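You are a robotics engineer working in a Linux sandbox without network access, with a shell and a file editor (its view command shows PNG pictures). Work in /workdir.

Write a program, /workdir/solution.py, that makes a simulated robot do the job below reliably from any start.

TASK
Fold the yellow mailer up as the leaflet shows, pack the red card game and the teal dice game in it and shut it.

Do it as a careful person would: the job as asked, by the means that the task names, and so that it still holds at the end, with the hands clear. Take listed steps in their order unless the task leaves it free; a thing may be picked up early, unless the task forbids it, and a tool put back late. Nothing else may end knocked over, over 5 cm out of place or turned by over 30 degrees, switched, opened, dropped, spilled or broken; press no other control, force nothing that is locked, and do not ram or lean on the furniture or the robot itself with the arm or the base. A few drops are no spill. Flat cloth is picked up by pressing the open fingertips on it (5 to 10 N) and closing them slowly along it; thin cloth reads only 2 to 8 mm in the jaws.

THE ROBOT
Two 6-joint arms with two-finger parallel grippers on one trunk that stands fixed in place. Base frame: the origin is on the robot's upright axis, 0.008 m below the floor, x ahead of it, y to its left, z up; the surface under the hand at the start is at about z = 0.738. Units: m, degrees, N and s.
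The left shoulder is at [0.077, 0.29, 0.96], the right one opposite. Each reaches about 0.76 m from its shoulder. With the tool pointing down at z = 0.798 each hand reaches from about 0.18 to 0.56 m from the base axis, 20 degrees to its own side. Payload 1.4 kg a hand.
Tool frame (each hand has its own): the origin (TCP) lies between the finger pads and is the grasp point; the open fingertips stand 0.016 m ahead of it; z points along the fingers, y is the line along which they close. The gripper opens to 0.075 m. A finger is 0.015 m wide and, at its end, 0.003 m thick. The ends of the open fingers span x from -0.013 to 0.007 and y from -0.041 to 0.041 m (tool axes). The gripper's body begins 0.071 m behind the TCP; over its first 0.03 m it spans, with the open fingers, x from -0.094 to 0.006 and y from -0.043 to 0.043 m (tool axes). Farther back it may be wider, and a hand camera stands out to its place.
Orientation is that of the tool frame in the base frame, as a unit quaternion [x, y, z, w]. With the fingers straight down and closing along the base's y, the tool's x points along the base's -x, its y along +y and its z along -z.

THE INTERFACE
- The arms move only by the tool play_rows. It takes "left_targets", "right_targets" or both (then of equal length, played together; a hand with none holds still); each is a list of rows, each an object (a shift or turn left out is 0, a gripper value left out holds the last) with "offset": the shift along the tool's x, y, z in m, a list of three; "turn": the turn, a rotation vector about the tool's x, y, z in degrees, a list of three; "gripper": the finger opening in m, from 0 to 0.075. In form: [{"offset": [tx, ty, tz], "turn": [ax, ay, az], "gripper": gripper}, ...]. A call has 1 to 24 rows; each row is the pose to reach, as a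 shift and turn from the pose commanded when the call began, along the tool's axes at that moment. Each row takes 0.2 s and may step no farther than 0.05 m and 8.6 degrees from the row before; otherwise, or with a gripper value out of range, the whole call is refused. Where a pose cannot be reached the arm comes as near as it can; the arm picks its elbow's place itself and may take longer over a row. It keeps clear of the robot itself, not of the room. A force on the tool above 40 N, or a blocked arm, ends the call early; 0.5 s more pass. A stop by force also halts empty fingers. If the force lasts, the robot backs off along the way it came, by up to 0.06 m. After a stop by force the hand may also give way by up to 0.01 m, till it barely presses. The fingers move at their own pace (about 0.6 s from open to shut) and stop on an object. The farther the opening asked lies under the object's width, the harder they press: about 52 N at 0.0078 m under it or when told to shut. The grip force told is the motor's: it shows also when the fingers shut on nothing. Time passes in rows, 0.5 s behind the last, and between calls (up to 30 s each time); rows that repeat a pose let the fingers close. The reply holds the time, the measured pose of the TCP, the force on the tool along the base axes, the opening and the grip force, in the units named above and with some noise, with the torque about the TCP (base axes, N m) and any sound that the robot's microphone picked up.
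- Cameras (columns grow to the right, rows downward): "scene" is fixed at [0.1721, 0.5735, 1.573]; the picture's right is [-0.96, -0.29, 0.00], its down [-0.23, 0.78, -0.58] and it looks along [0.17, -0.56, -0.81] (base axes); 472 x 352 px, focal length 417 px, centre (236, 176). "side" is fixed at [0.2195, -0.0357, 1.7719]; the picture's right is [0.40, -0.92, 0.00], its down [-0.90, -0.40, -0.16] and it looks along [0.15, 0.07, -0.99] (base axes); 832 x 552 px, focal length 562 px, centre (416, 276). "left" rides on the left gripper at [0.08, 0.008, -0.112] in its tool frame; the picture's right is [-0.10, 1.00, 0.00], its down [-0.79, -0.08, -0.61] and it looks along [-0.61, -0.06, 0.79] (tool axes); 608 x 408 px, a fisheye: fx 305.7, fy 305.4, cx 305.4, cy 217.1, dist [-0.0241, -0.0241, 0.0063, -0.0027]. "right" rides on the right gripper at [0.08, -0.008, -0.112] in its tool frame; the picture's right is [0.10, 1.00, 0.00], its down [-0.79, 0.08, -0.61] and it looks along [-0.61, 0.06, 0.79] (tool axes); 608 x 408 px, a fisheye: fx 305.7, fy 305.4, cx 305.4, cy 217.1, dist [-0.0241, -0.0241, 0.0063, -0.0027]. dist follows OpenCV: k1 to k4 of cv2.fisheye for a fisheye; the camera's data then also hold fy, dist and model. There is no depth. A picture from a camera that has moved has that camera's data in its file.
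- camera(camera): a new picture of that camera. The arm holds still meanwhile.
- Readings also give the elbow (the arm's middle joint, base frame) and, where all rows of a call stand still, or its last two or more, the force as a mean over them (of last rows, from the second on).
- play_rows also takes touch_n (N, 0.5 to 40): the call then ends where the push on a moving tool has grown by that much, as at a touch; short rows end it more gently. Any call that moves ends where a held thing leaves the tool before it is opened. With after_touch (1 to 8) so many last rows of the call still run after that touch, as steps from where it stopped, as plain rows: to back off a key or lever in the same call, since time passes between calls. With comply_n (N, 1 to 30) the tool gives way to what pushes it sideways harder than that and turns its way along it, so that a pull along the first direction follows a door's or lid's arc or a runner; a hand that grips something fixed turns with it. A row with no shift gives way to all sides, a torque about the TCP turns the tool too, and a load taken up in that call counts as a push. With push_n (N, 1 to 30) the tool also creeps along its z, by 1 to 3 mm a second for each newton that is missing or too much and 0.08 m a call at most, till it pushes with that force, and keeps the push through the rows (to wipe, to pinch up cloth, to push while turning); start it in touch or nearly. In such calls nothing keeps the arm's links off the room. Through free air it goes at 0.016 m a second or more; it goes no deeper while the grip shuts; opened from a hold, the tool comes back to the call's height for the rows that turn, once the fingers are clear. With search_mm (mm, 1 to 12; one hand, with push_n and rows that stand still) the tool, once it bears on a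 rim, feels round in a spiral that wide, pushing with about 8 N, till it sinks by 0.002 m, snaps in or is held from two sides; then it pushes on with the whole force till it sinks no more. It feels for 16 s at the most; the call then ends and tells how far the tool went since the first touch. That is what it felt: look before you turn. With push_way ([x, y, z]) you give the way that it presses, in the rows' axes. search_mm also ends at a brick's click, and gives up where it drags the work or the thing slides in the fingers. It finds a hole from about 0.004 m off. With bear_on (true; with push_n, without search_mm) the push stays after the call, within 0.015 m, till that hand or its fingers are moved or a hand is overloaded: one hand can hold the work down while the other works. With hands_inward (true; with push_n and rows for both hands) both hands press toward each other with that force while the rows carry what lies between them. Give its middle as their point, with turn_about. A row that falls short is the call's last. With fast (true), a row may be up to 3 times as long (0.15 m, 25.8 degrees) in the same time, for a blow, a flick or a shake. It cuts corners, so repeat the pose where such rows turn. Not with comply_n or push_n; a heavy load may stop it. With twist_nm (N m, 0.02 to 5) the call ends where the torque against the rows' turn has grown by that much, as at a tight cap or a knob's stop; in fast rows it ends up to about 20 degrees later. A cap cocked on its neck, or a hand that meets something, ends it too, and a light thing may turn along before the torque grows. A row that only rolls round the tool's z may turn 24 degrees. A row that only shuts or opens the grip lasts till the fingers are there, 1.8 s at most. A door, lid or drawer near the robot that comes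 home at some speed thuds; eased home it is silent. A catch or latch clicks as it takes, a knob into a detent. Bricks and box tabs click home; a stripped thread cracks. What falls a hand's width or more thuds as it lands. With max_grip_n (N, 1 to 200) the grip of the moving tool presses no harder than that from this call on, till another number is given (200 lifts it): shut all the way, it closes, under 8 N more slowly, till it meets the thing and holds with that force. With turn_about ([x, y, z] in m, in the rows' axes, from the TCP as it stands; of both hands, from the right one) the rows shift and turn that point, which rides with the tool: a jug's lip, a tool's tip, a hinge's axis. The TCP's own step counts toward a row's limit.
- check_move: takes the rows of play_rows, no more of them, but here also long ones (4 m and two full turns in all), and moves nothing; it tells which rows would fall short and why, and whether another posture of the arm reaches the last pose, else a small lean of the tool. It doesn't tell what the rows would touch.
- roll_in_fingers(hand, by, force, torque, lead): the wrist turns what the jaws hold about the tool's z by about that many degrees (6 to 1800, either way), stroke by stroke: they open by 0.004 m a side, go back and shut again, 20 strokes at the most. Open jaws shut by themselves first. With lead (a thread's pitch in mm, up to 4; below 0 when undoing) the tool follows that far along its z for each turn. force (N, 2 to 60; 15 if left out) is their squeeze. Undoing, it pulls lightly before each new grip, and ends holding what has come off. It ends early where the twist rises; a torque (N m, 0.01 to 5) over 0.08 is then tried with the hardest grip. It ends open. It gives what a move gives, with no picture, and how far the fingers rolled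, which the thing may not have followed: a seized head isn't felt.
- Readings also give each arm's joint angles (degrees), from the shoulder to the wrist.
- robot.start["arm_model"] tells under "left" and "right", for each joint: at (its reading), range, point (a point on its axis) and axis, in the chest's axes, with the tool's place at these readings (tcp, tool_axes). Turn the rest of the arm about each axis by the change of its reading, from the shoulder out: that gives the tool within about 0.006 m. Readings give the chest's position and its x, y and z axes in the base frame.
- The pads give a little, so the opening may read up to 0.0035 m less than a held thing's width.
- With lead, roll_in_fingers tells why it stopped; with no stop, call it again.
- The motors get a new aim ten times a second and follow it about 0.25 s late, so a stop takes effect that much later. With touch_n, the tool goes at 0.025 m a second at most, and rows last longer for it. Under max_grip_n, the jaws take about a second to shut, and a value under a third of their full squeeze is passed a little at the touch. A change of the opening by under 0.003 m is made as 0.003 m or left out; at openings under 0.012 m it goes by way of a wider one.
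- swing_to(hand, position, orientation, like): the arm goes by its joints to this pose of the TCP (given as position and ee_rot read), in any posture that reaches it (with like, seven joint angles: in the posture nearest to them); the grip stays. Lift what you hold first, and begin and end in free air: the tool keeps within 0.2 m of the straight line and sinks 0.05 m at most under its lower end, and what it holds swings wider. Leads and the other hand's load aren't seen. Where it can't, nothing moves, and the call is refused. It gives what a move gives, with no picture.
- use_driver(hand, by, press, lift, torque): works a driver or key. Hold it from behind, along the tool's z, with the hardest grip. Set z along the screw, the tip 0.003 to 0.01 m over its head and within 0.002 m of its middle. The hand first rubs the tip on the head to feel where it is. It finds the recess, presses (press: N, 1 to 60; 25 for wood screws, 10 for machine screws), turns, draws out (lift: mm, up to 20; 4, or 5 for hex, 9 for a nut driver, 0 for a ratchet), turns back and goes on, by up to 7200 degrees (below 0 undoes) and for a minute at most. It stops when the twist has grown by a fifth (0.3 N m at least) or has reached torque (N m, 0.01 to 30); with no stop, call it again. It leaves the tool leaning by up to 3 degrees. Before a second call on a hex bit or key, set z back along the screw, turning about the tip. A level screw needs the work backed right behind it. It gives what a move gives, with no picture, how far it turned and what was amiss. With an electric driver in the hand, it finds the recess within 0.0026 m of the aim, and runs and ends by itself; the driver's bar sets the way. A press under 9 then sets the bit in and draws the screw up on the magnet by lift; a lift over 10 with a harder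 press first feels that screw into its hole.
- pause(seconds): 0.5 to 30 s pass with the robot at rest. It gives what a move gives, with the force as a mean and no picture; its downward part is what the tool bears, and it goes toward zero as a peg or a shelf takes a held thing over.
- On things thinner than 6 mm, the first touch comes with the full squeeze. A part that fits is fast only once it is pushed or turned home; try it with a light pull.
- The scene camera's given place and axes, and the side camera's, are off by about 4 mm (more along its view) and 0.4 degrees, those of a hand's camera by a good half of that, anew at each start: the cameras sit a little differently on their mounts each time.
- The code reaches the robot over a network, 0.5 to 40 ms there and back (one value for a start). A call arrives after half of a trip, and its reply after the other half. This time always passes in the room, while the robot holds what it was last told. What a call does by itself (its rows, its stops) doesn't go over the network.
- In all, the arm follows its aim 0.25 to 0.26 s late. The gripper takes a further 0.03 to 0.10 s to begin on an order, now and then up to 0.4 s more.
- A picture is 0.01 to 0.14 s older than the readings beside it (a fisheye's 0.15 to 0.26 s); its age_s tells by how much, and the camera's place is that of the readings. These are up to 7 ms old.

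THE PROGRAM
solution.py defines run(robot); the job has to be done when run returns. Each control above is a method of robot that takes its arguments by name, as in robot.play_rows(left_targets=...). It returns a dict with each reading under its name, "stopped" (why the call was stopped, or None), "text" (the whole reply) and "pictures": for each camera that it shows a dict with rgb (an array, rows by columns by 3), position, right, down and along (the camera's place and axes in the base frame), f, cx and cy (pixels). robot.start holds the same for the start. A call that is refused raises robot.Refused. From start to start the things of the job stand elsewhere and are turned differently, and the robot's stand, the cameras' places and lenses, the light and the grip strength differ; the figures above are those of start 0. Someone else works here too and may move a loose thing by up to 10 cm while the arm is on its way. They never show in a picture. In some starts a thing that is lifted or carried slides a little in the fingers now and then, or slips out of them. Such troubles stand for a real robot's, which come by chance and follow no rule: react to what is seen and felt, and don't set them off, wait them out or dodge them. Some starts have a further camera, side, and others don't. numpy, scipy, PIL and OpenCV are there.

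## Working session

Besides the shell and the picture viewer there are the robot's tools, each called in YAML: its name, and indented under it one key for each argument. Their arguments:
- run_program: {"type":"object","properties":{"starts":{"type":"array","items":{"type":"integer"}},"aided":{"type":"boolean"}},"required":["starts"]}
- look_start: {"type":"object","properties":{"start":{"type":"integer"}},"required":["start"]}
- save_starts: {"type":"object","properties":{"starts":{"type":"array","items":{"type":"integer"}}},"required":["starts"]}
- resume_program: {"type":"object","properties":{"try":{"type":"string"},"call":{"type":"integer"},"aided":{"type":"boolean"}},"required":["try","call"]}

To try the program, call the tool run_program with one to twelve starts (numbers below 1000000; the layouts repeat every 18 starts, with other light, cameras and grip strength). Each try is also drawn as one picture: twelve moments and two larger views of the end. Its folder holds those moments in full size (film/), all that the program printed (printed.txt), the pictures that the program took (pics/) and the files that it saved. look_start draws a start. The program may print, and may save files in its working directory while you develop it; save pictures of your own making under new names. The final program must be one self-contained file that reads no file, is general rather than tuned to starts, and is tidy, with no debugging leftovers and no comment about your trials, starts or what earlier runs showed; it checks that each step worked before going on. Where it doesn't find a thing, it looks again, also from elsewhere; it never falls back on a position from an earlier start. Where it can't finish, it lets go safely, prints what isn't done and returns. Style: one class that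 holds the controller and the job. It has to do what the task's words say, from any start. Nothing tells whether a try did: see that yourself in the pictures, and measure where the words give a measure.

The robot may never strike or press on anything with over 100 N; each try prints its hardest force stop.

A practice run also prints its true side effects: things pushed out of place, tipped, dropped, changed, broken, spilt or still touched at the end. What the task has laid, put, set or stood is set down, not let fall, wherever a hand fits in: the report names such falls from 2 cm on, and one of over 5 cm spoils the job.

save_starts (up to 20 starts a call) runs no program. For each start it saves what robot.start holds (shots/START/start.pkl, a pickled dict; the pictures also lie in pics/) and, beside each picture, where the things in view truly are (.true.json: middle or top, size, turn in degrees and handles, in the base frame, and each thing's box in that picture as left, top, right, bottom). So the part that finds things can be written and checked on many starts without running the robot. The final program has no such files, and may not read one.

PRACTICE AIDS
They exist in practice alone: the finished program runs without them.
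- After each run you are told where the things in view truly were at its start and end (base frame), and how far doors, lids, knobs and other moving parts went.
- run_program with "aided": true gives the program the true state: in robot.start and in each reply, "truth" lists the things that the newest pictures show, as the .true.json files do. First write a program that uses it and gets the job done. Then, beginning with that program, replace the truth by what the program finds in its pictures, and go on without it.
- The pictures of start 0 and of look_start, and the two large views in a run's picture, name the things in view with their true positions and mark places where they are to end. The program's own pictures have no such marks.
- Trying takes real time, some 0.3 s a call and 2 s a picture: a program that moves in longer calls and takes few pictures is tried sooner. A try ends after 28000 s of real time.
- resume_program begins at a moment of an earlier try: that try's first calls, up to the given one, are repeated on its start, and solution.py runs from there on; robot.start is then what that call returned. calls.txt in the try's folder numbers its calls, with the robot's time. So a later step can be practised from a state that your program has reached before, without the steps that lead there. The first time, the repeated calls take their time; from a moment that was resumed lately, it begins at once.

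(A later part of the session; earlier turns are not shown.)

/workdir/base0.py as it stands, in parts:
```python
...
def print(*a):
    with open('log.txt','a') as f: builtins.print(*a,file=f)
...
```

```bash
cd /workdir && cat src/p4_job.py; cat src/dev.py
```

```text
    # ---- The job

    def find_blank(self):
        """Look down on the table from one place after another until the flat blank is found."""
        for side in HAND:
            self.swing(side, at(390, 150, 240, tilt=15, pitch=15, gap=OPEN))
        for ahead, across in ((390, 0), (450, 0), (390, 110), (390, -110)):
            self.state[:4] = 0, 0, TABLE_GUESS, 0
            self.go({side: [at(ahead, 140 + side * across, 230, tilt=15, pitch=15, gap=OPEN)] for side in HAND})
            views = {side: self.shoot(side) for side in HAND}
            self.state = self.search_table(views.values(), self.state)
            sightings = [(side, self.sight_blank(view)) for side, view in views.items()]
            if all(one for _, one in sightings):
                self.fit_arms(sightings)
                return sightings
        raise RuntimeError('the flat mailer was not found')

    def calibrate(self):
        """View the flat blank from several sides to learn where each hand truly is."""
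        for _ in range(3):
            sightings, views = self.find_blank(), {side: [] for side in HAND}
            centre = [np.clip(self.state[0], 310, 390), np.clip(self.state[1], -70, 70), self.state[2]]
            for point in (at(130, 130, 110, 5, 20, 0, OPEN), at(60, 110, 100, 45, 25, -25, OPEN),
                          at(20, 140, 90, 10, 5, 65, OPEN), at(90, 110, 110, 60, 5, 75, OPEN),
                          at(10, 120, 70, 35, 15, 30, OPEN), at(110, 140, 80, 30, 0, -20, OPEN)):
                self.go({side: [waypoint_of(side, self.frame, tool_at(side, pose(origin=centre), point), OPEN)]
                         for side in HAND})
                for side in HAND:
                    self.learn_lag(side, 0.3)
                    views[side].append(self.shoot(side))
                    sightings.append((side, self.sight_blank(views[side][-1])))
            sightings = [(side, one) for side, one in sightings if one]
            misfit = self.fit_arms(sightings, [(side, tip) for side in HAND for tip in self.sight_fingers(views[side])])
            if len(sightings) >= 12 and misfit.max() < 4:
                return
        raise RuntimeError('the hands could not be calibrated on the blank')

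    def hold(self, side, point=None):
        """Pin the mailer to the table, by the middle of its floor unless another place is given."""
        self.pin = standing(at(25, 20, CARD, 38, 20, 90, force=-20 * Z) if point is None else point)
        self.hover({side: self.pin})
        self.land({side: self.pin})

    def nick(self, side, anchor, width, angle):
        """Get a panel off the table: one finger stands on its crease, the other nips its edge and carries it up."""
        def rocked(by):
            return np.r_[turned(anchor, anchor[:3], Y if anchor[7] > 0 else X, by)[:8], anchor[8:]]

        anchor = standing(anchor) + at(0, 0, 0, gap=min(width + 8, OPEN), force=(0.17 * anchor[4], -0.17 * anchor[3], -18))
        self.hover({side: rocked(-3.2)})
        self.land({side: rocked(-3.2)})
        self.play({side: [(self.command[side], width - 4)] * 2}, max_grip_n=15)
        anchor[:2], anchor[6] = self.where(side, anchor[7])[:2], self.read_gap(side)
        self.gap[side] = anchor[6]
        self.go({side: [rocked(-3.2)]})
        self.grip(15, side)
        self.go({side: [rocked(angle / 2), rocked(angle)]}, step=5)
        self.go({side: [rocked(16)]})
        self.gripping.clear()
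        self.go({side: [unloaded(rocked(16)) + at(0, 0, 0, gap=12)]}, max_grip_n=200)
        self.rise(side, height=50)

    def slide(self, goal):
        """Drag the mailer to another place and turn (x, y, yaw) with two fingertips on its floor."""
        press = standing(at(-10, 62, CARD, 35, 12, 80, force=-8 * Z))
        self.hover(dict.fromkeys(HAND, press))
        self.land(dict.fromkeys(HAND, press))
        grips = {side: np.r_[self.where(side)[:2], press[2:]] for side in HAND}
        self.state[[0, 1, 3]] = goal
        for _ in range(4):
            ways = {side: (grip - self.where(side))[:2] for side, grip in grips.items()}
            if max(map(np.linalg.norm, ways.values())) < 4:
                break
            drags = {side: pushing(*3.5 * unit(way)) for side, way in ways.items()}
            self.go({side: [np.r_[self.target(side)[:8], press[8:]] + drags[side], grips[side] + drags[side]]
                     for side in HAND}, step=8)
        self.rise(*HAND)

    def lift_lid(self, side):
        """With a finger under the wing that has been bent up, raise the lid and the back wall a first time."""
        fork = standing(at(195, 106, 1.5, 57, 20, gap=50, finger=1))
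        self.hover({side: fork + at(0, 34, 0)}, 50)
        self.go({side: [fork + at(0, 34, 14), fork + at(0, 32, 1), fork + pushing(v=-0.5)]}, step=8)
        if not self.bend(side, lambda a: swung(fork + pushing(0, -0.5, 2.2 * ramp(a, 0, 25)), 'back', a, 0.3), 0, 92, 36, 22):
            raise RuntimeError('the lid would not rise')
        self.go({side: [swung(fork + at(0, 55, 20), 'back', 36, 0.3)]}, step=15)

    def crease_back(self, side):
        """Raise the lid, pinch it and press the back wall far over the floor while the lid leans away."""
        def under(a, across=80.0):
            radius, tilt, gap = blend(a, {45: (112, 68, 70), 82: (100, 60, 34)})
            force = np.interp(a, (rest, rest + 45), (0, 210)) / radius * Z
            return swung(at(HALF_DEPTH + radius, across, -4 * ramp(-a, -90, -45), tilt, 0, a, gap, 1, force), 'back', a)

        def pinched(a, lean=None, gap=CARD, out=0.0):
            lean = np.interp(a, (90, 108, 163), (90, 102, 96)) if lean is None else lean
            ahead, down = blend(a, {90: (2.5, 6), 115: (3, 11), 135: (2.5, 11), 151: (2, 18), 163: (2, 20)})
            point = at(HALF_DEPTH, 80 + out, 101.5 + 0.58 * out, 60, 0, 90, gap)
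            point = swung(swung(swung(point, 'back', -90, 1), 'lid', lean - a, 1), 'back', a, 1)
            return point + at(0, 0, higher, force=(-ahead, 0, -down))

        rest, higher = self.state[FOLD['back']], 0.0
        self.hover({side: under(rest - 8, 165)})
        self.go({side: [under(rest - 8, 165), under(rest - 8)]}, step=15)
        if not self.bend(side, under, rest - 8, 82, stride=22):
            raise RuntimeError('the back wall would not rise')
        self.go({side: [unloaded(pinched(90, gap=34))]})
        self.grip(40, side)
        if self.read_gap(side) < 1.2:
            raise RuntimeError('the lid was missed')
        higher = self.where(side)[2] - pinched(90)[2]
        self.bend(side, pinched, 90, 163, stride=10)
        self.go({side: [unloaded(pinched(a, 60 + a / 4)) for a in (150, 135, 120, 108)]}, step=10)
        self.gripping.clear()
        self.go({side: [unloaded(pinched(92, 72, 55, out)) for out in (0, 95)]}, step=12)
        self.rise(-side)

    def crease_front(self, side):
        """Bend the front wall so far over the floor that it springs back to upright."""
        def against(a):
            upright = ramp(a, 15, 85)
            effort = np.interp(a, (rest, rest + 25, 128, 140), (0, 4, 4, 9))
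            force = effort * (Z + X * np.tan(np.radians(np.clip(85 - a, 12, 55))))
            point = swung(at(-123 + 8 * upright, 26, -3 * upright, 45, 12, 90, force=force), 'front', a)
            return point + at(-4, 0, -3) * (1 - upright)

        rest = max(self.state[FOLD['front']], 11)
        self.hover({side: against(rest) + at(-14, 0, 0)})
        self.go({side: [against(rest) + at(-14, 0, 14), against(rest) + at(-10, 0, 0), against(rest)]}, step=10)
        self.bend(side, against, rest, 142, 78, 10)
        self.go({side: [self.target(side) + at(-10, 0, 40)]})

    def crease_back_ear(self, side):
        """Bend a back ear far in, in two strokes, so that it stays along the floor's edge."""
        def against(a):
            flat = at(78, EAR_HINGE + 46, -5, force=1.5 * ramp(a, rest, rest + 15) * Z)
            return swung(swung(flat, 'back ear', a), 'back', 85) + at(13 * ramp(rest - a, 5, 25) * (rest < 0), 0, 0)

        rest = self.state[FOLD['back ear', side]]
        if rest < 40:
            self.stroke(side, lambda a: against(a) + at(0, 0, 0, *blend(a, {-50: (46, 1), 0: (44, -5), 45: (50, -3), 100: (48, 30)})),
                        rest - 25, 105, 50)
            rest = 50
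        self.stroke(side, lambda a: against(a) + at(0, 0, 0, np.interp(a, (90, 150), (38, 45)), 22, 90), rest - 20, 170, 70)

    def crease_front_ear(self, side):
        """Bend a front ear far in with one finger, while the other one backs the wall."""
        def against(a):
            flat = at(-79 - 5 * ramp(a, 20, 80), EAR_HINGE + 45, -3.5, force=1.5 * ramp(a, rest, rest + 15) * Z)
            point = swung(swung(flat, 'front ear', a), 'front', 87)
            gap = max(point[0] + np.interp(a, (100, 140), (80, 69)), 0)
            tilt, pitch = blend(a, {10: (34, 16), 65: (45, 7), 160: (47, 3)})
            return point + at(3 - 6 * ramp(a, 0, 180), 0, 0, tilt, pitch, 90, gap, 1)

        rest = self.state[FOLD['front ear', side]]
        self.stroke(side, against, rest - 20, 170, 65)

    def stroke(self, side, path, first, last, back):
        """Reach in from the side, bend a panel along its path, and leave outward and upward."""
        def outside(point, up):
            return unloaded(point) + at(0, 172 - point[1], up)

        self.hover({side: outside(path(first), 0)})
        self.go({side: [outside(path(first), 15), path(first)]}, step=12)
        self.bend(side, path, first, last, back, 16)
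        self.go({side: [outside(self.target(side), 30), outside(self.target(side), 55)]})

    def square(self, side, wall):
        """Push the front or back wall upright again after the work on its ear has left it leaning out."""
        point = at(-102, 66, -4, 45, 12, 90) if wall == 'front' else at(97, 78, -6, 66, -3)
        self.stroke(side, lambda a: swung(point + pushing(w=1.8 * ramp(a, 70, 88)), wall, a), 52, 94, 68)

    def roll_wall(self, side):
        """Raise a side wall, roll its inner half over the ears and pinch the halves together till the tabs click.

        Past upright the finger also pulls the inner half along, or the wall's narrow top would stay unfolded.
        """
        def against(a, more=0.0):
            outer, top, place, tilt, pitch, push, pull = blend(a, {
                10: (0, 0, 204, 54, 0, 0.5, -0.5), 55: (20, 6, 200, 54, 0, 1.5, -0.9),
                110: (70, 9, 191, 45, 15, 1.5, -0.7), 150: (90, 18, 187, 28, 25, 3.5, 1),
                190: (90, 54, 187, 15, 26, 4.2, 2.5), 230: (90, 92, 190, 5, 26, 4.2, 2.5),
                250: (90, 96, 200, 0, 26, 3.2, 2)})
            point = at(-4, place, -3, force=(0, pull, push + more))
            point = swung(swung(swung(point, 'inner', a - outer - top), 'top', top), 'outer', outer)
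            gap = ramp(a, 115, 140) * (108 - point[1]) / np.cos(np.radians(tilt))
            return point + at(0, 0, 0, tilt, pitch, 0, gap, -1)

        under, more = standing(np.r_[-4, 204, 1, against(10)[3:]]), 0.0
        self.hover({side: under + at(0, 18, 0)}, 50)
        self.go({side: [under + at(0, 18, 14), under + at(0, 16, 1), under + pushing(v=-0.5)]}, step=8)
        for a in (25, 45, 65, 85, 105, 125, 145, 160, 175, 190, 205, 220, 235, 250):
            self.go({side: [against(a, more)]}, step=7)
            behind = (against(a) - self.where(side, -1))[1:3]
            more = np.clip(more + 0.1 * behind @ polar(1, a + 90), -1, 3)
            if np.linalg.norm(behind) > 22:
                raise RuntimeError('a side wall would not roll over')

    def seat_tabs(self, side):
        """Pinch the rolled wall flat, then ease the pinch and stroke down, so that the tabs drop into their slots."""
        self.clicks, pinch = 0, at(self.where(side)[0], 90, 14, 0, 26)
        self.go({side: [pinch + at(0, 0, 0, gap=self.gap[side])], -side: [unloaded(self.pin) + pushing(w=-5)]})
        for gap in (10, 9, 11, 12):
            self.jaws(5, side)
            self.jaws(gap, side)
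            self.go({side: [pinch + at(0, 0, -6, gap=gap, force=(0, 2, -8))]}, step=6)
            self.go({side: [pinch + at(0, 0, 0, gap=gap)]})
            if self.clicks:
                break
        self.jaws(30, side)
        self.go({side: [at(-30, 88, 80, 0, 26, 0, 30), at(-40, 150, 110, 15, 20, 0, 30)]}, step=12)

    def pinch(self, side, grasp, lid):
        """Take a flap of the lid between the pads, and bring the lid to this angle. grasp is for an upright lid."""
        held = turned(grasp, *LID_CREASE, lid)
        entry = np.r_[turned(grasp, *LID_CREASE, self.state[FOLD['lid']])[:3], held[3:]]
        self.go({side: [withdrawn(entry, 110, 70), withdrawn(entry, 60, 70)]})
        self.go({side: [withdrawn(entry, 0, 70)]}, step=12)
        self.grip(45, side)
        if self.read_gap(side) < 1.2:
            raise RuntimeError('a flap of the lid was missed')
        self.go({side: [held]}, step=10)
        self.state[FOLD['lid']] = lid

    def let_go(self, side, gap=40.0, distance=70.0):
        self.jaws(gap, side)
        self.go({side: [withdrawn(self.target(side), distance)]}, step=15)

    def crease_wing(self, side):
        """Turn a wing in, then squeeze it almost flat against the lid, so that it springs back to square."""
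        def against(a):
            point = turned(at(67, 120, 137, 68, 0, 90, force=-3.5 * ramp(a, 48, 105) * X), *WING_CREASE, a, 0)
            gap = np.interp(a, (95, 130), (78, 69)) - point[0]
            return turned(np.r_[point[:6], max(gap, 26), -1, 0, point[9:]], *LID_CREASE, -4)

        tuck, wing = at(64, 48, 203, 65, 0, 90, CARD, force=-2 * Z), at(64, 96, 133, 60, 0, 90, CARD)
        rest = self.state[FOLD['wing', side]]
        self.pinch(-side, tuck + at(0, 0, 0, pitch=2, yaw=4), -4)
        if rest < 42:
            self.pinch(side, turned(wing, *WING_CREASE, rest), -4)
            self.go({side: [turned(turned(wing, *WING_CREASE, a), *LID_CREASE, -4) for a in (45, 70, 90, 108, 85, 62)]})
            self.let_go(side)
        self.go({side: [withdrawn(against(20), 45) - at(30, 0, 0), withdrawn(against(20), 30), against(20)]})
        wipe = [against(a) for a in range(30, 151, 10)]
        self.go({side: wipe, -side: [self.target(-side) + pushing(v=point[9]) for point in wipe]}, step=7)
        self.jaws(10, side)
        self.jaws(OPEN, side)
        free = turned(at(72, 55, 137, 68, 0, 90, OPEN, 1), *LID_CREASE, -4)
        self.go({side: [free, withdrawn(free, 110)]}, step=15)
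        self.go({-side: [unloaded(turned(tuck, *LID_CREASE, -15, 0.6))]}, step=10)
        self.let_go(-side)

    def hold_rim(self, side):
        """Pin the tray by the top of a side wall: the lower finger feels for the wall, the upper one presses."""
        rim = at(-15, 88, 71, 72, 8, 0, 20, -1)
        self.go({side: [rim + at(0, 55, 30), rim + at(0, 20, 0)]})
        self.settle(side)
        self.go({side: [rim, rim + at(0, 0, -7), rim + at(0, 0, -7, force=-17 * Z)]}, step=6)

    def crease_tuck(self, side):
        """Turn the tuck flap forward while the lid leans back under it."""
        tuck = at(64, -12, 203, 55, 0, 90, CARD)
        self.hold_rim(-side)
        self.pinch(side, tuck, 0)
        self.go({side: [turned(turned(tuck, *TUCK_CREASE, a), *LID_CREASE, lid)
                        for a, lid in ((30, -6), (60, -18), (85, -28), (105, -38), (128, -48), (100, -36), (76, -22))]})
        self.let_go(side)
        self.rise(-side, height=25)

    def shut_lid(self, side):
        """One finger on the tuck brings the lid down and the tuck in behind the front wall; the other shuts it."""
        def on_tuck(lid, tuck):
            normal = (40 * ramp(tuck, rest - 2, rest + 4) + 2.5 * max(tuck - rest, 0)) / 32
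            lever, across = polar(LID_LENGTH, tuck)
            along = (200 * ramp(lid, start - 10, 45) * (normal > 0) - normal * (32 + lever)) / across
            point = at(HALF_DEPTH + 2.5, -38, TUCK_CREASE[0][2] + 38 - 6 * ramp(lid, 0, 45), force=(-normal, 0, along))
            point = turned(turned(point, *TUCK_CREASE, tuck, 0), *LID_CREASE, lid, 0)
            return point + at(0, 0, 0, np.interp(lid, (0, 55), (42, 25)), 22, 90, 58, -1)

        def on_lid(lid, press):
            point = turned(at(HALF_DEPTH + 4, -38, HEIGHT + 63, force=-press * X), *LID_CREASE, lid, 0)
            return point + at(0, 0, 0, 25, np.interp(lid, (74, 80), (16, 0)), 90, np.interp(lid, (74, 80), (58, OPEN)), 1)

        rest, start = self.state[FOLD['tuck']], self.state[FOLD['lid']]
        self.hold_rim(-side)
        above = on_tuck(start, rest - 30)
        self.go({side: [above + at(-20, 150, 30), above + at(0, 0, 25), above]})
        self.settle(side, within=2)
        course = [(start, rest), *((lid, rest + 10) for lid in np.arange(start + 4, 52, 9)),
                  *((56, tuck) for tuck in np.linspace(rest + 12, 120, 7)), *((lid, 120) for lid in (57, 61, 65, 69, 72))]
        if not self.steer(side, [on_tuck(*angles) for angles in course]):
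            raise RuntimeError('the tuck could not be steered in')
        self.go({side: [on_lid(74, 4) + pushing(u=4)]}, step=6)
        self.go({side: [on_lid(80, 5), on_lid(90, 6), on_lid(90, 15)]}, step=6)
        self.rise(*HAND)


import re, pickle, base64, builtins, time, traceback, zlib
np.set_printoptions(suppress=True, precision=1, linewidth=200)
AB={'right outer wall':('outer',-1),'right wall top':('top',-1),'right inner wall':('inner',-1),'left outer wall':('outer',1),'left wall top':('top',1),'left inner wall':('inner',1),'front wall':'front','back wall':'back','left front ear':('front ear',1),'right front ear':('front ear',-1),'left back ear':('back ear',1),'right back ear':('back ear',-1),'lid':'lid','left lid wing':('wing',1),'right lid wing':('wing',-1),'tuck flap':'tuck'}
def short(n): return n if isinstance(n,str) else ('L' if n[1]>0 else 'R')+''.join(w[0] for w in n[0].split())
def log(*a):
    with open('log.txt','a') as f: builtins.print(re.sub(r'(?<=\S) +',' ',re.sub(r'\[ +','[',' '.join(map(str,a)))),file=f)
def true_angles(r): return {AB[t['name'][14:]]:t['now'] for t in r.get('truth',[]) if 'now' in t and t['name'][14:] in AB}
def true_thing(r,n): return next((t for t in r.get('truth',[]) if t['name']==n),None)
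class Counted:
    def __init__(s,robot,n=0): s.r=robot; s.n=n; s.start=robot.start; s.Refused=robot.Refused; s.last=robot.start
    def __getattr__(s,k):
        def f(**kw):
            s.n+=1; o=s.last=getattr(s.r,k)(**kw)
            if o.get('stopped'): log('  STOP',s.n,o['stopped'][11:70],o['left_ft_force'],o['right_ft_force'])
            for key in o:
                if not any(w in key for w in('position','ee_rot','force','moment','width','joint','elbow','chest','time','text','stopped','pictures','truth','taken','stops so')): log('  KEY',s.n,key,str(o[key])[:400])
            return o
        return f
class Dev(MailerJob):
    VERB=False; prev={}
    def __init__(s,robot,saved=None):
        MailerJob.__init__(s,Counted(robot)); s.shots=[]; s.marks={}; s.tag=''
        if saved:
            d=pickle.loads(zlib.decompress(base64.b64decode(saved))); s.robot.n=d.pop('n'); s.__dict__.update(d)
    def mark(s,name):
        d={k:v for k,v in s.__dict__.items() if k not in('robot','reading','shots','marks','views')}; d['n']=s.robot.n
        s.marks[name]=(s.robot.n,base64.b64encode(zlib.compress(pickle.dumps(d)))); pickle.dump(s.marks,open('marks.pkl','wb')); s.tag=name
        log('== MARK',name,s.robot.n)
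    def truth(s,changes=False):
        r=s.robot.last; m=true_thing(r,'yellow mailer'); A=true_angles(r); d={short(k):f'={A[k]+.001:.0f}' for k in NAMES if k in A}
        if m: d['M']=f"{np.round(np.array(m['centre'])*1000).astype(int)} {m['yaw']+90:.0f}"+(f" tilt{m['tilt']}" if m['tilt'] else '')
        o=' '.join(k+v for k,v in d.items() if v!=(Dev.prev.get(k,'=0') if changes else '=0')); Dev.prev.update(d); return o
    def note(s,tag,*sides,finger=0):
        log(tag,*[f"{HAND[h][0]}{s.where(h,finger)[:3]} e{(s.where(h,finger)-s.target(h,finger))[:3]} g{s.read_gap(h):.1f}" for h in sides],s.truth())
    def shoot(s,side):
        v=MailerJob.shoot(s,side)
        s.shots.append(dict(side=side,tag=s.tag,n=s.robot.n,lens=v['lens'],reading={k:x for k,x in s.reading.items() if k not in('pictures','text')},truth=s.robot.last.get('truth'),state=s.state.copy(),error={k:x.copy() for k,x in s.error.items()}))
        return v
    def fit_arms(s,x,f=()):
        t=time.process_time(); m=MailerJob.fit_arms(s,x,f); log('fit',m,s.state[:4],len(f))
        if len(x)>2: log('  L',s.error[1],'\n  R',s.error[-1])
        return m
    def tlook(s,subject=(10,0,30),eye=(-120,240,270)):
        s.go({h:[np.maximum(unloaded(s.target(h)),at(-999,110,110,-99,-99,-999)),viewpoint(eye,subject)] for h in HAND},step=40); V=[]
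        for h in HAND:
            s.learn_lag(h,.2); V.append(s.shoot(h))
            for k,a in true_angles(s.robot.last).items(): s.state[FOLD[k]]=a
        sp=np.zeros(20); sp[[0,1,3,6]]=20,20,8,8; sp[[4,5]]=8*(s.state[FOLD['outer',1]]<80)
        st,res=s.align(V,s.state,sp,np.r_[1.5,1.5,1.5,.3,.3,.3],(30,20,12,8,5,3,3)); log('look',st[:7],'d',(st-s.state)[[0,1,3]],'%.2f %d'%s.agreement(res),s.truth()); s.state=st; s.agree=s.agreement(res)[0]
    def go(s,paths,step=25.,**kw):
        o=MailerJob.go(s,paths,step,**kw)
        if s.VERB:
            log(f' {s.robot.n}',*[f"{HAND[h][0]}{np.round(s.where(h,p[-1][7])[:3]).astype(int)} e{np.round((s.where(h,p[-1][7])-p[-1])[:3]).astype(int)} F{s.felt(h)} g{s.read_gap(h):.{1 if s.read_gap(h)<12 else 0}f}" for h,p in paths.items()],s.truth(True))
        return o
    trace=[]
    def jaws(s,f,*h):
        MailerJob.jaws(s,f,*h)
        if s.VERB: log(' jaws',f,[round(s.read_gap(k),1) for k in h],s.truth(True))
    def grip(s,f,*h):
        MailerJob.grip(s,f,*h)
        if s.VERB: log(' grip',[round(s.read_gap(k),1) for k in h],s.truth(True))
    def play(s,plan,*a,**kw):
        o=MailerJob.play(s,plan,*a,**kw)
        for h in plan: Dev.trace.append(dict(n=s.robot.n,h=h,ok=o,rows=np.array([arm_joints(h,t) for t,_ in plan[h]]),q=s.read_joints(h),aim=s.aim[h].copy(),force=s.force[h].copy(),head=s.heading[h].copy(),tag=s.tag,ft=s.reading[HAND[h]+'_ft_force']))
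        return o
    def steps(s,side,path,tag='',**kw):
        for p in path:
            s.go({side:[p]},**kw); s.note(f'  {tag}',side,finger=p[7])
def run(robot):
    j=Dev(robot,SAVED); j.tag=TAG
    try: experiment(j)
    except Exception as e: log('EXC',repr(e),[f'{f.name}:{f.lineno}' for f in traceback.extract_tb(e.__traceback__)][1:])
    log('END t',j.reading['time'],'calls',j.robot.n,j.truth())
    pickle.dump(Dev.trace,open('trace.pkl','wb')); pickle.dump(j.shots,open('shots.pkl','wb'))
def both(*p): return {h:list(p) for h in HAND}
def tframe(j):
    m=true_thing(j.robot.last,'yellow mailer'); j.state[:2]=np.array(m['centre'][:2])*1000; j.state[3]=m['yaw']+90
```

```bash
cd /workdir && for f in build.py fake.py seq.py dry.py offl.py opt.py ed.py sh.sh show.sh; do echo "#### $f"; cat $f; done
```

```text
#### build.py
"""build.py exp.py [try mark]  -> solution.py (dev);  build.py final"""
import sys,glob,pickle
core=''.join(open(f).read() for f in sorted(glob.glob('/workdir/src/p*.py')))
open('/workdir/core.py','w').write(core+open('/workdir/src/dev.py').read())
if len(sys.argv)>1 and sys.argv[1]=='final':
    open('/workdir/solution.py','w').write(core.rstrip()+'\n\n\ndef run(robot):\n    MailerJob(robot).run()\n')
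elif len(sys.argv)>1:
    saved=None
    if len(sys.argv)>2:
        n,saved=pickle.load(open(f'/workdir/runs/{sys.argv[2]}/marks.pkl','rb'))[sys.argv[3]]; print('resume',sys.argv[2],'call',n)
    open('/workdir/solution.py','w').write(core+open('/workdir/src/dev.py').read()+f'SAVED={saved!r}\nTAG={(sys.argv[3:]+[""])[0]!r}\n'+open(sys.argv[1]).read())
#### fake.py
"""fake.py exp.py try mark : dry run, prints per call the least hand-hand clearance (commanded) and joint/keep-out margin"""
import sys,os
from dry import *
import core,inspect
SKIP=dict(crease_back_ear=['back ear'],crease_front_ear=['front ear'],crease_wing=['wing','tuck'],crease_tuck=['tuck'],seat_tabs=['outer','top','inner','front ear','back ear'],roll_wall=['outer','top','inner','front ear','back ear'])
def allpts(side,T,gap): return carry(T,np.vstack(list(clouds(side,gap).values())))
def between(T,g):
    A,B=allpts(1,T[1],g[1]),allpts(-1,T[-1],g[-1]); a,b=armpts(1,arm_joints(1,T[1])),armpts(-1,arm_joints(-1,T[-1])); tB,tb=cKDTree(B),cKDTree(b)
    return min(tB.query(A)[0].min(),tB.query(a)[0].min()-38,tb.query(A)[0].min()-38,tb.query(a)[0].min()-76)
class Fake(Dev):
    agree=1; THR=20
    def read_tool(s,side): return arm_chain(side,s.aim[side])[0] if hasattr(s,'aim') else tool_at(side,np.eye(4),at(300,130,990))
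    def read_gap(s,side): return s.gap[side]
    def give(s,side): return np.zeros(6)
    def mark(s,n): print('mark',n)
    def learn_lag(s,*a): pass
    true={1:[],-1:[]}; CTHR=8
    def lead(s,h,p): s.true[h].append((tool_at(h,s.frame,p),p[6])); return Dev.lead(s,h,p)
    def tlook(s,subject=(10,0,30),eye=(-120,240,270)): s.go({h:[viewpoint(eye,subject)] for h in HAND},step=40)
    def play(s,plan,**kw):
        s.robot.n+=1; d=[];m=[]
        for k in range(len(next(iter(plan.values())))):
            for h in plan: s.command[h]=plan[h][k][0]; m.append(jmargin(h,s.command[h])[0])
            if k%2==0 or k==len(plan[h])-1: d.append(between(s.command,s.gap))
        m=np.min(m,0); fn={f.function for f in inspect.stack(0)}
        for h in plan:
            skip=['floor']
            if fn&{'crease_back','lift_lid','shut_lid'}: skip+=[n for n in NAMES if hangs_on(n,'back')]
            if 'crease_front' in fn: skip+=[n for n in NAMES if hangs_on(n,'front')]
            for f,ns in SKIP.items():
                if f in fn: skip+=[n if n in PANELS else (n,h) for n in ns]
            keep=~np.isin(LAB,[NAMES.index(n) for n in skip]); C=card(s.state); keep&=C[:,2]>s.state[2]+5; w=(99,)
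            t=cKDTree(np.vstack([C[keep],[0,0,0]])); lb=np.r_[LAB[keep],0]
            for k,(T,g) in list(enumerate(s.true[h]))[::-2]:
                L=np.vstack(list(clouds(h,g).values())); P=carry(T,L[L[:,2]<-5]); e,i=t.query(P); A=armpts(h,arm_joints(h,T)); ea,ia=t.query(A); B=carry(T,L[L[:,2]<-40])
                w=min(w,(e.min()-1.5,short(NAMES[lb[i[e.argmin()]]]),k),(ea.min()-35,'arm-'+short(NAMES[lb[ia[ea.argmin()]]]),k),(B[:,2].min()-s.state[2]-8,'table',k))
            if w[0]<s.CTHR: print('call',s.robot.n,HAND[h],'card %.0f %s row %d'%w,[f for f in fn if f in dir(MailerJob) and f not in('go','play')],np.round(s.target(h)[:7]).astype(int))
            s.true[h]=[]
        if min(d)<s.THR or m.min()<5: print('call',s.robot.n,'hands %.0f at %d/%d'%(min(d),np.argmin(d),len(d)),'margin %.0f'%m.min(),'bsepyrC'[m.argmin()],*[np.round(s.target(h)[:7]).astype(int) for h in plan])
        return True
class R:
    start=__import__('collections').defaultdict(float); Refused=Exception
    def pause(s,**k): return {'time':0}
def fake(run=None,mark=None):
    return Fake(R(),pickle.load(open(f'runs/{run}/marks.pkl','rb'))[mark][1] if run else None)
core.log=lambda *a:None
import collections
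def true_angles(r): return collections.defaultdict(lambda:90)
if __name__=='__main__':
    j=fake(*sys.argv[2:4]); j.tag=sys.argv[3]; log=core.log; tframe=lambda j:None
    if len(sys.argv)>4: Fake.THR=float(sys.argv[4])
    exec(open(sys.argv[1]).read()); experiment(j)
def gapto(side,p,st,skip=('floor',)):
    T=tool_at(side,mailer_frame(st),p); keep=~np.isin(LAB,[NAMES.index(n) for n in skip]); t=cKDTree(card(st)[keep])
    return min(t.query(allpts(side,T,p[6]))[0].min(),t.query(armpts(side,arm_joints(side,T)))[0].min()-33)-1.5
def cmd(j,side,p): j.heading[side][:]=0; return j.lead(side,p)[0]
#### seq.py
from fake import *
FLAP=at(20,186,CARD,38,0,90,OPEN,force=-20*Z); PARK=at(-20,260,150,25,10,60,OPEN)
def guess(j,**k):
    for n in NAMES:
        if short(n) in k: j.state[FOLD[n]]=k[short(n)]
        elif not isinstance(n,str) and short(n)[1:] in k: j.state[FOLD[n]]=k[short(n)[1:]]
def stages(j,W=1):
    yield 'wnick',lambda:j.nick(W,at(197,75,CARD,0,36,0,0,-1),57,36)
    yield 'lift',lambda:(j.hold(-W,FLAP),j.lift_lid(W)); guess(j,back=33)
    yield 'back',lambda:(j.hold(-W,FLAP),j.crease_back(W)); guess(j,back=86,lid=-26,be=-37)
    yield 'slide',lambda:j.slide(j.state[[0,1,3]])
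    yield 'fnick',lambda:j.nick(W,at(-56,72,CARD,33,0,90,0,1),67,44)
    yield 'front',lambda:(j.hold(-W,FLAP),j.crease_front(W)); guess(j,front=89,fe=-19)
    yield 'snick',lambda:j.nick(W,at(-10,149,CARD,0,17,0,0,-1),66,44); guess(j,i=14)
    yield 'bear',lambda:(j.hold(-W),j.crease_back_ear(W),guess(j,Lbe=86),j.square(W,'back'))
    yield 'fear',lambda:(j.hold(-W),j.crease_front_ear(W),guess(j,Lfe=86),j.square(W,'front'))
    yield 'roll',lambda:(j.hold(-W),j.roll_wall(W),j.seat_tabs(W)); guess(j,be=90,fe=90,o=90,t=82,i=98,back=90)
    yield 'wing',lambda:j.crease_wing(W); guess(j,w=90,lid=-18)
    yield 'tuck',lambda:j.crease_tuck(W); guess(j,tuck=61,lid=-20)
    yield 'shut',lambda:j.shut_lid(W)
class Rec(Fake):
    def play(s,plan,**k): pass
    def read_gap(s,h): return max(s.gap[h],2.2)
    def grip(s,f,*h):
        if f>20: Fake.grip(s,f,*h)
    def lead(s,h,p): s.rec.append((h,p.copy())); return Dev.lead(s,h,p)
def start(j,x,y,yaw):
    j.state=mk(x,y,yaw)
    for h in HAND: j.aim[h]=joints_for(h,tool_at(h,j.frame,PARK),j.error[h]); j.command[h]=j.read_tool(h); j.force[h]=np.zeros(3)
def record():
    j=Rec(R()); start(j,370,0,0); out={}
    for n,f in stages(j):
        j.rec=[]; j.go(both(PARK)); j.rec=[]; f(); out[n]=j.rec
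    return out
if __name__=='__main__':
    j=Fake(R()); start(j,*map(float,sys.argv[1:4]))
    for n,f in stages(j):
        if n in sys.argv[4:]: print('--',n); start_=j.state.copy(); start(j,*start_[[0,1,3]]); j.state=start_; f()
#### dry.py
"""dry run of motion code: reach and clearance of every row"""
from core import *
from scipy.spatial import cKDTree
def cloud(part,n=4):
    t=np.linspace(0,1,n)[:,None,None,None]; return np.unique(np.round((part[:,None]*t+part[None]*(1-t)).reshape(-1,3),1),axis=0)
_C={}
def clouds(side,gap):
    k=(side,round(gap/5))
    if k not in _C:
        P=hand_parts(side,k[1]*5); st=np.linspace([-15,side*4,-105],[70,side*7,-118],8)
        f=np.vstack([cloud(p,5) for p in P[:6]])
        _C[k]=dict(tip=f[f[:,2]>=-8],fin=f[f[:,2]<-8],body=np.vstack([cloud(P[6],7),cloud(P[7],5)]),cam=np.vstack([cloud(P[8],3),st]))
    return _C[k]
g=np.stack(np.meshgrid(np.arange(-126,304,3.),np.arange(-219,220,3.),[1.5],indexing='ij'),-1).reshape(-1,3)
lab=CHART[(g[:,0]*2+640).astype(int),(g[:,1]*2+640).astype(int)]; FLAT=np.vstack([g[lab>=0],RIM_PLACE]); LAB=np.r_[lab[lab>=0],RIM_PANEL]
def card(state):
    P=panel_poses(state)[0]; return np.einsum('nij,nj->ni',P[LAB,:3,:3],FLAT)+P[LAB,:3,3]
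def mk(x=360,y=0,yaw=0,z=732,**a):
    s=np.r_[x,y,z,yaw,np.zeros(16)]
    for n in NAMES[1:]:
        k=short(n)
        s[FOLD[n]]=a.get(k,a.get(k[1:],0) if not isinstance(n,str) else 0)
    return s
def armpts(side,q):
    p=arm_chain(side,q)[1]; r=unit(np.cross(np.cross(p[3]-p[2],Z) if 0 else turn(Z,-side*q[0])@Y,p[2]-p[3]))
    return np.vstack([np.linspace(p[1],p[2],8),np.linspace(p[2],p[3],3),np.linspace(p[3],p[3]+80*r,3)])
def jmargin(side,T):
    q=arm_joints(side,T); m=np.minimum(q-JOINT_RANGE[0]-[0,0,14,0,0,0],JOINT_RANGE[1]-q); miss=np.linalg.norm(arm_chain(side,q)[0][:3,3]-T[:3,3])
    if miss>.1: m[2]=-miss
    A=armpts(side,q); d=np.linalg.norm(np.c_[np.maximum(A[:,0]-165,0),np.maximum(A[:,2]-870,0)],axis=1).min()-38
    c=clouds(side,0); A=carry(T,np.vstack([c['body'],c['cam']])); d=min(d,np.maximum(A[:,0]-165,A[:,2]-870).min())
    return np.r_[m,d],q
def clear(side,point,state,other=None):
    F=mailer_frame(state); T=tool_at(side,F,point); tree=cKDTree(card(state)); o=''
    C={k:carry(T,v) for k,v in clouds(side,point[6]).items()}
    for k,v in C.items():
        d,i=tree.query(v); a=d.argmin(); o+=f' {k}:{d[a]-1.5:.0f}{short(NAMES[LAB[i[a]]])}'
    m,q=jmargin(side,T); A=armpts(side,q); d,i=tree.query(A); o+=f' arm:{d.min()-38:.0f}'
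    o+=f" low:{min(C[k][:,2].min() for k in('fin','body','cam'))-state[2]:.0f}/{A[:,2].min()-38-state[2]:.0f}"
    if other is not None:
        T2=tool_at(-side,F,other); t2=cKDTree(carry(T2,np.vstack(list(clouds(-side,other[6]).values())))); B=armpts(-side,arm_joints(-side,T2)); al=np.vstack(list(C.values()))
        o+=f" other:{min(t2.query(al)[0].min(),t2.query(A)[0].min()-38,cKDTree(B).query(al)[0].min()-38,cKDTree(B).query(A)[0].min()-76):.0f}"
    print(np.round(point[:7]).astype(int),o,'q',np.round(q).astype(int))
def reach(name,path,xs=(280,320,360,400,440),ys=(-60,0,60),z=730):
    o=f'{name:10s}'
    for x in xs:
        o+=f' |{x}:'
        for y in ys:
            m=np.min([jmargin(1,tool_at(1,mailer_frame(mk(x,y,0,z)),p))[0] for p in path],0); o+=f" {m.min():3.0f}{'absepyrC'[1:][m.argmin()]}"
    print(o)
#### offl.py
"""offline helpers: replay saved shots, fake robot with reach/clearance checks"""
from core import *
import core
class Fake:
    Refused=RuntimeError
    def __init__(s,reading=None,lens=None): s.start=reading; s.lens=lens
    def camera(s,camera): return {'pictures':{camera:s.lens}}
def replay(sh):
    j=MailerJob(Fake(sh['reading'],sh['lens'])); j.state=sh['state'].copy(); j.error=sh['error']
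    return j,j.shoot(sh['side'])
def draw(view,state,res=None,scale=1):
    im=np.ascontiguousarray(view['lens']['rgb'][...,::-1]).copy(); im[view['hidden']>.5]=im[view['hidden']>.5]*.7+(40,0,0)
    im=cv2.resize(im,None,fx=scale,fy=scale,interpolation=cv2.INTER_CUBIC)
    r=res['rims'] if res else MailerJob.visible_rims(view,panel_poses(state)[0])
    for i,p in enumerate(r['pixel']):
        ok=res is None or (r['found'][i] and abs(r['miss'][i])<2)
        cv2.circle(im,tuple(((p+.5)*scale).astype(int).tolist()),1,((0,255,0) if r['outline'][i] else (255,0,0)) if ok else (0,0,255),-1)
    return im
def sheet(ims,cols,name='v/m.png',scale=1):
    ims=list(ims); ims+=[ims[0]*0]*(-len(ims)%cols)
    o=np.vstack([np.hstack(ims[i:i+cols]) for i in range(0,len(ims),cols)]); cv2.imwrite('/workdir/'+name,cv2.resize(o,None,fx=scale,fy=scale,interpolation=cv2.INTER_AREA))
#### opt.py
"""orientation search: best(point,state,other,...)"""
from fake import *
import itertools
def score(p,tree,st,other=None,places=((385,-35),(385,35),(420,-35),(420,35)),slope=.22,ot=None):
    T=tool_at(1,mailer_frame(st),p); L=np.vstack(list(clouds(1,p[6]).values()))[::2]; P=carry(T,L); far=16-L[:,2]
    need=np.minimum(16,slope*far); k=far>14
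    d,i=tree.query(P[k]); c=(d-1.5)/need[k]; o={'card':c.min()}
    loc=carry(np.linalg.inv(mailer_frame(st)),P[k]); o['low']=((loc[:,2]-np.where(np.abs(loc[:,1])>225,25,0))/need[k]).min()
    m=[];a=[]
    for x,y in places:
        sh=np.r_[x-st[0],y-st[1],0]; mm,q=jmargin(1,pose(origin=sh)@T); m.append(mm.min()); a.append(tree.query(armpts(1,q)-sh)[0].min()-35)
    o['joint']=min(m)/12; o['arm']=min(a)/18
    if ot is not None: o['other']=min(ot[0].query(P)[0].min(),ot[1].query(P)[0].min()-38,ot[1].query(armpts(1,arm_joints(1,T)))[0].min()-76,ot[0].query(armpts(1,arm_joints(1,T)))[0].min()-38)/20
    return o
def setup(st,other):
    ot=None
    if other is not None:
        T=tool_at(-1,mailer_frame(st),other); ot=cKDTree(allpts(-1,T,other[6])),cKDTree(armpts(-1,arm_joints(-1,T)))
    return cKDTree(card(st)),ot
def rate(p,st,other=None,**k):
    tree,ot=setup(st,other); o=score(p,tree,st,ot=ot,**k); print(np.round(p[:7]).astype(int),' '.join(f'{a}{b:.1f}' for a,b in o.items()))
def best(p,st,other=None,tilts=range(0,71,10),pitches=range(-30,51,10),yaws=range(-45,136,15),n=3,**k):
    tree,ot=setup(st,other); R=[]
    for o in itertools.product(tilts,pitches,yaws):
        q=p.copy(); q[3:6]=o; s=score(q,tree,st,ot=ot,**k); R.append((min(s.values()),o,min(s,key=s.get)))
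    R.sort(reverse=True); print(np.round(p[:3]).astype(int),' '.join(f'{o}:{s:.1f}{w}' for s,o,w in R[:n]))
def gaps(p,st,others=(),skip=('floor',),places=((385,-35),(385,35),(420,-35),(420,35))):
    keep=~np.isin(LAB,[NAMES.index(n) for n in skip]); tree=cKDTree(card(st)[keep]); lb=LAB[keep]
    T=tool_at(1,mailer_frame(st),p); P=allpts(1,T,p[6]); d,i=tree.query(P); o=f'{np.round(p[:7]).astype(int)} hand {d.min()-1.5:.0f}{short(NAMES[lb[i[d.argmin()]]])}'
    m=[];a=[]
    for x,y in places:
        sh=np.r_[x-st[0],y-st[1],0]; mm,q=jmargin(1,pose(origin=sh)@T); m.append(mm.min()); a.append(tree.query(armpts(1,q)-sh)[0].min()-35)
    print(o,f'arm {min(a):.0f} joint {min(m):.0f} low {P[:,2].min()-st[2]:.0f} other',[int(between({1:T,-1:tool_at(-1,mailer_frame(st),q)},{1:p[6],-1:q[6]})) for q in others])
#### ed.py
import re
def rep(f,name,new):
    s=open(f).read()
    if f'    def {name}(' not in s: open(f,'w').write(s+new.strip('\n')+'\n\n'); return
    i=s.index(f'    def {name}('); m=re.search(r'\n    (def |@|# ----)',s[i+5:]); k=i+5+m.start()+1 if m else len(s)
    open(f,'w').write(s[:i]+new.strip('\n')+'\n\n'+s[k:] if new else s[:i]+s[k:])
def sub(f,a,b):
    s=open(f).read(); assert s.count(a)==1,(s.count(a),a); open(f,'w').write(s.replace(a,b))
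P1,P2,P3,P4,DEV='src/p1_head.py','src/p2_ctl.py','src/p3_vis.py','src/p4_job.py','src/dev.py'
#### sh.sh
./show.sh 260 | sed -E 's/ e\[[^]]*\]//g; s/ [LR](o|fe|be)=(89|90)//g; s/ [LR]t=8[12]//g; s/ [LR]i=98//g; s/ (front|back)=(88|89|90|91)//g' | cut -c1-${1:-200}
#### show.sh
d=$(./last.sh); cut -c1-${1:-170} $d/log.txt; python - <<P
import cv2,glob
f=cv2.imread('$d/film.png'); cv2.imwrite('v/end.png',f[600:]); cv2.imwrite('v/film.png',f)
P
```

```bash
cd /workdir && cat e10.py; echo ------; cat e13.py; echo -----; ls runs | tail -30; ls shots/0 shots/0/pics; cat shots/0/pics/*scene.true.json | head -c 2500
```

```text
def guess(j,**k):
    for n in NAMES:
        if short(n) in k: j.state[FOLD[n]]=k[short(n)]
def chk(j,tag,low,**k):
    j.VERB=False; guess(j,**k); j.tlook(); j.mark(tag)
    assert min(j.state[FOLD[n]] for n in NAMES if short(n)==list(k)[0])>=low and j.agree>.5
def V(j,f,*a): j.VERB=True; f(*a); j.VERB=False
def experiment(j):
    j.VERB=False; T=['back','flap','ears','wall','ears2','tray']; k=T.index({'rolledR':'ears','rolledL':'ears2'}.get(j.tag,j.tag))
    if k<1:
        guess(j,Rbe=-36,Lbe=-36)
        for W in HAND: j.go({-W:[at(-20,260,150,25,10,60,OPEN)]}); j.nick(W,at(-10,149,CARD,0,17,0,0,-1),66,44)
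        chk(j,'flap',9,Ri=13,Li=13)
    for n,W,c in ((2,-1,'R'),(4,1,'L')):
        if k<n:
            j.hold(-W); log('rest',j.state[FOLD['back ear',W]]); j.crease_back_ear(W); a=true_angles(j.robot.last).get(('back ear',W),99); log('ear',a); assert a>70; guess(j,**{c+'be':86})
            if W<0: j.square(W,'back')
            j.crease_front_ear(W); guess(j,**{c+'fe':86})
            if W<0: j.square(W,'front')
            j.rise(-W,height=80); chk(j,T[n],60,**{c+'be':86})
        if k<n+1:
            if j.tag!='rolled'+c: j.hold(-W); j.roll_wall(W); log(j.truth()); j.mark('rolled'+c)
            V(j,j.seat_tabs,W); log('clicks',j.clicks); j.rise(-W,height=80); chk(j,T[n+1],70,**{c+'o':90,c+'t':82,c+'i':98})
------
def guess(j,**k):
    for n in NAMES:
        if short(n) in k: j.state[FOLD[n]]=k[short(n)]
def V(j,f,*a): j.VERB=True; f(*a); j.VERB=False
def experiment(j):
    k=['tray','wings','tuck'].index(j.tag); LK=dict(subject=(50,0,100),eye=(-130,240,290))
    if k<1:
        for W,c in((-1,'R'),(1,'L')):
            V(j,j.crease_wing,W); guess(j,lid=-18,**{c+'w':88}); j.tlook(**LK); assert j.state[FOLD['wing',W]]>70 and j.agree>.55
        j.mark('wings')
    if k<2:
        V(j,j.crease_tuck,-1); guess(j,tuck=65,lid=-22); j.tlook(**LK); j.mark('tuck'); assert j.state[FOLD['tuck']]>45
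    V(j,j.shut_lid,-1); guess(j,lid=90,tuck=90); j.tlook(); j.mark('shut'); assert j.state[FOLD['lid']]>75; j.go({1:[at(-20,260,150,25,10,60,OPEN)]}); V(j,j.hold,-1,at(-52,0,62,25,10,90,force=-20*Z)); V(j,j.rise,-1); j.robot.pause(seconds=10); j.tlook()
-----
030_start3
031_start3
032_start3
033_start3
034_start3
035_start3
036_start3
037_start3
038_start3
039_start3
040_start3
041_start3
042_start3
043_start3
044_start3
045_start3
046_start3
047_start3
048_start3
049_start3
050_start3
051_start3
052_start3
053_start3
054_start3
055_start3
056_start3
057_start3
058_start3
059_start3
shots/0:
pics
start.pkl

shots/0/pics:
000_left.json
000_left.png
000_left.true.json
000_right.json
000_right.png
000_right.true.json
000_scene.json
000_scene.png
000_scene.true.json
000_side.json
000_side.png
000_side.true.json
{"time_s": 0.0, "things": [{"name": "yellow mailer", "centre": [0.271, -0.002, 0.74], "size": [0.186, 0.128, 0.003], "yaw": -89.0, "tilt": 0, "foot_top_z": [0.738, 0.741], "box": [232, 147, 302, 220]}, {"name": "red card game", "centre": [0.365, 0.346, 0.749], "size": [0.088, 0.052, 0.022], "yaw": 164.0, "tilt": 0, "foot_top_z": [0.738, 0.76], "box": [152, 283, 205, 333]}, {"name": "yellow mailer inside", "top": [0.275, -0.002, 0.741], "size": [0.142, 0.101], "yaw": -89.0}, {"name": "teal dice game", "centre": [0.354, -0.275, 0.75], "size": [0.08, 0.05, 0.024], "yaw": -86.0, "tilt": 0, "foot_top_z": [0.738, 0.762], "box": [252, 81, 274, 108]}, {"name": "yellow mailer right outer wall", "centre": [0.273, -0.125, 0.74], "moves": "turns", "axis": [-1.0, -0.02, 0.0], "pivot": [0.272, -0.096, 0.74], "now": 0.0, "shut_open": [90.0, 0.0], "box": [252, 130, 306, 157]}, {"name": "yellow mailer left outer wall", "centre": [0.268, 0.121, 0.74], "moves": "turns", "axis": [1.0, 0.02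, 0.0], "pivot": [0.269, 0.091, 0.74], "now": 0.0, "shut_open": [90.0, 0.0], "box": [224, 207, 287, 244]}, {"name": "yellow mailer left wall top", "centre": [0.268, 0.153, 0.74], "moves": "turns", "axis": [1.0, 0.02, 0.0], "pivot": [0.268, 0.15, 0.74], "now": 0.0, "shut_open": [90.0, 0.0], "box": [225, 230, 280, 245]}, {"name": "yellow mailer left back ear", "centre": [0.361, 0.118, 0.74], "handles": [[0.356, 0.141, 0.74]], "moves": "turns", "axis": [1.0, 0.02, 0.0], "pivot": [0.363, 0.089, 0.74], "now": 0.0, "shut_open": [90.0, 0.0], "box": [205, 200, 231, 228]}, {"name": "yellow mailer left inner wall", "centre": [0.267, 0.186, 0.74], "handles": [[0.267, 0.207, 0.74]], "moves": "turns", "axis": [1.0, 0.02, 0.0], "pivot": [0.268, 0.157, 0.74], "now": 0.0, "shut_open": [90.0, 0.0], "box": [219, 232, 279, 269]}, {"name": "yellow mailer right wall top", "centre": [0.274, -0.158, 0.74], "moves": "turns", "axis": [-1.0, -0.02, 0.0], "pivot": [0.273, -0.155, 0.74], "now": 0.0, "shut_open": [90.0, 0.0], "box": [259, 128, 305, 139]}, {"name": "yellow mailer right front ear", "centre": [0.181, -0.123, 0.74], "handles": [[0.185, -0.146, 0.74]], "moves": "turns", "axis": [-1.0, -0.02, 0.0], "pivot": [0.178, -0.094, 0.74], "now": -0.0, "shut_open": [90.0, 0.0], "box": [303, 141, 321, 162]}, {"name": "yellow mailer right inner wall", "centre": [0.274, -0.191, 0.74], "handles": [[0.274, -0.212, 0.74]], "moves": "turns", "axis": [-1.0, -0.02, 0.0], "pivot": [0.274, -0.161, 0.74], "now": 0.0, "shut_open": 
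```

```bash
cd /workdir && python - <<'P'
import cv2,numpy as np,glob
ims=[cv2.resize(cv2.imread(f'shots/{i}/pics/000_scene.png'),(330,246),interpolation=cv2.INTER_AREA) for i in range(18)]
cv2.imwrite('v/m.png',np.vstack([np.hstack(ims[i:i+6]) for i in range(0,18,6)]))
print([len(glob.glob(f'shots/{i}/pics/*side.png')) for i in range(18)])
P
```

```text
[1, 1, 1, 1, 1, 1, 1, 1, 1, 1, 1, 1, 1, 1, 1, 1, 1, 1]
```

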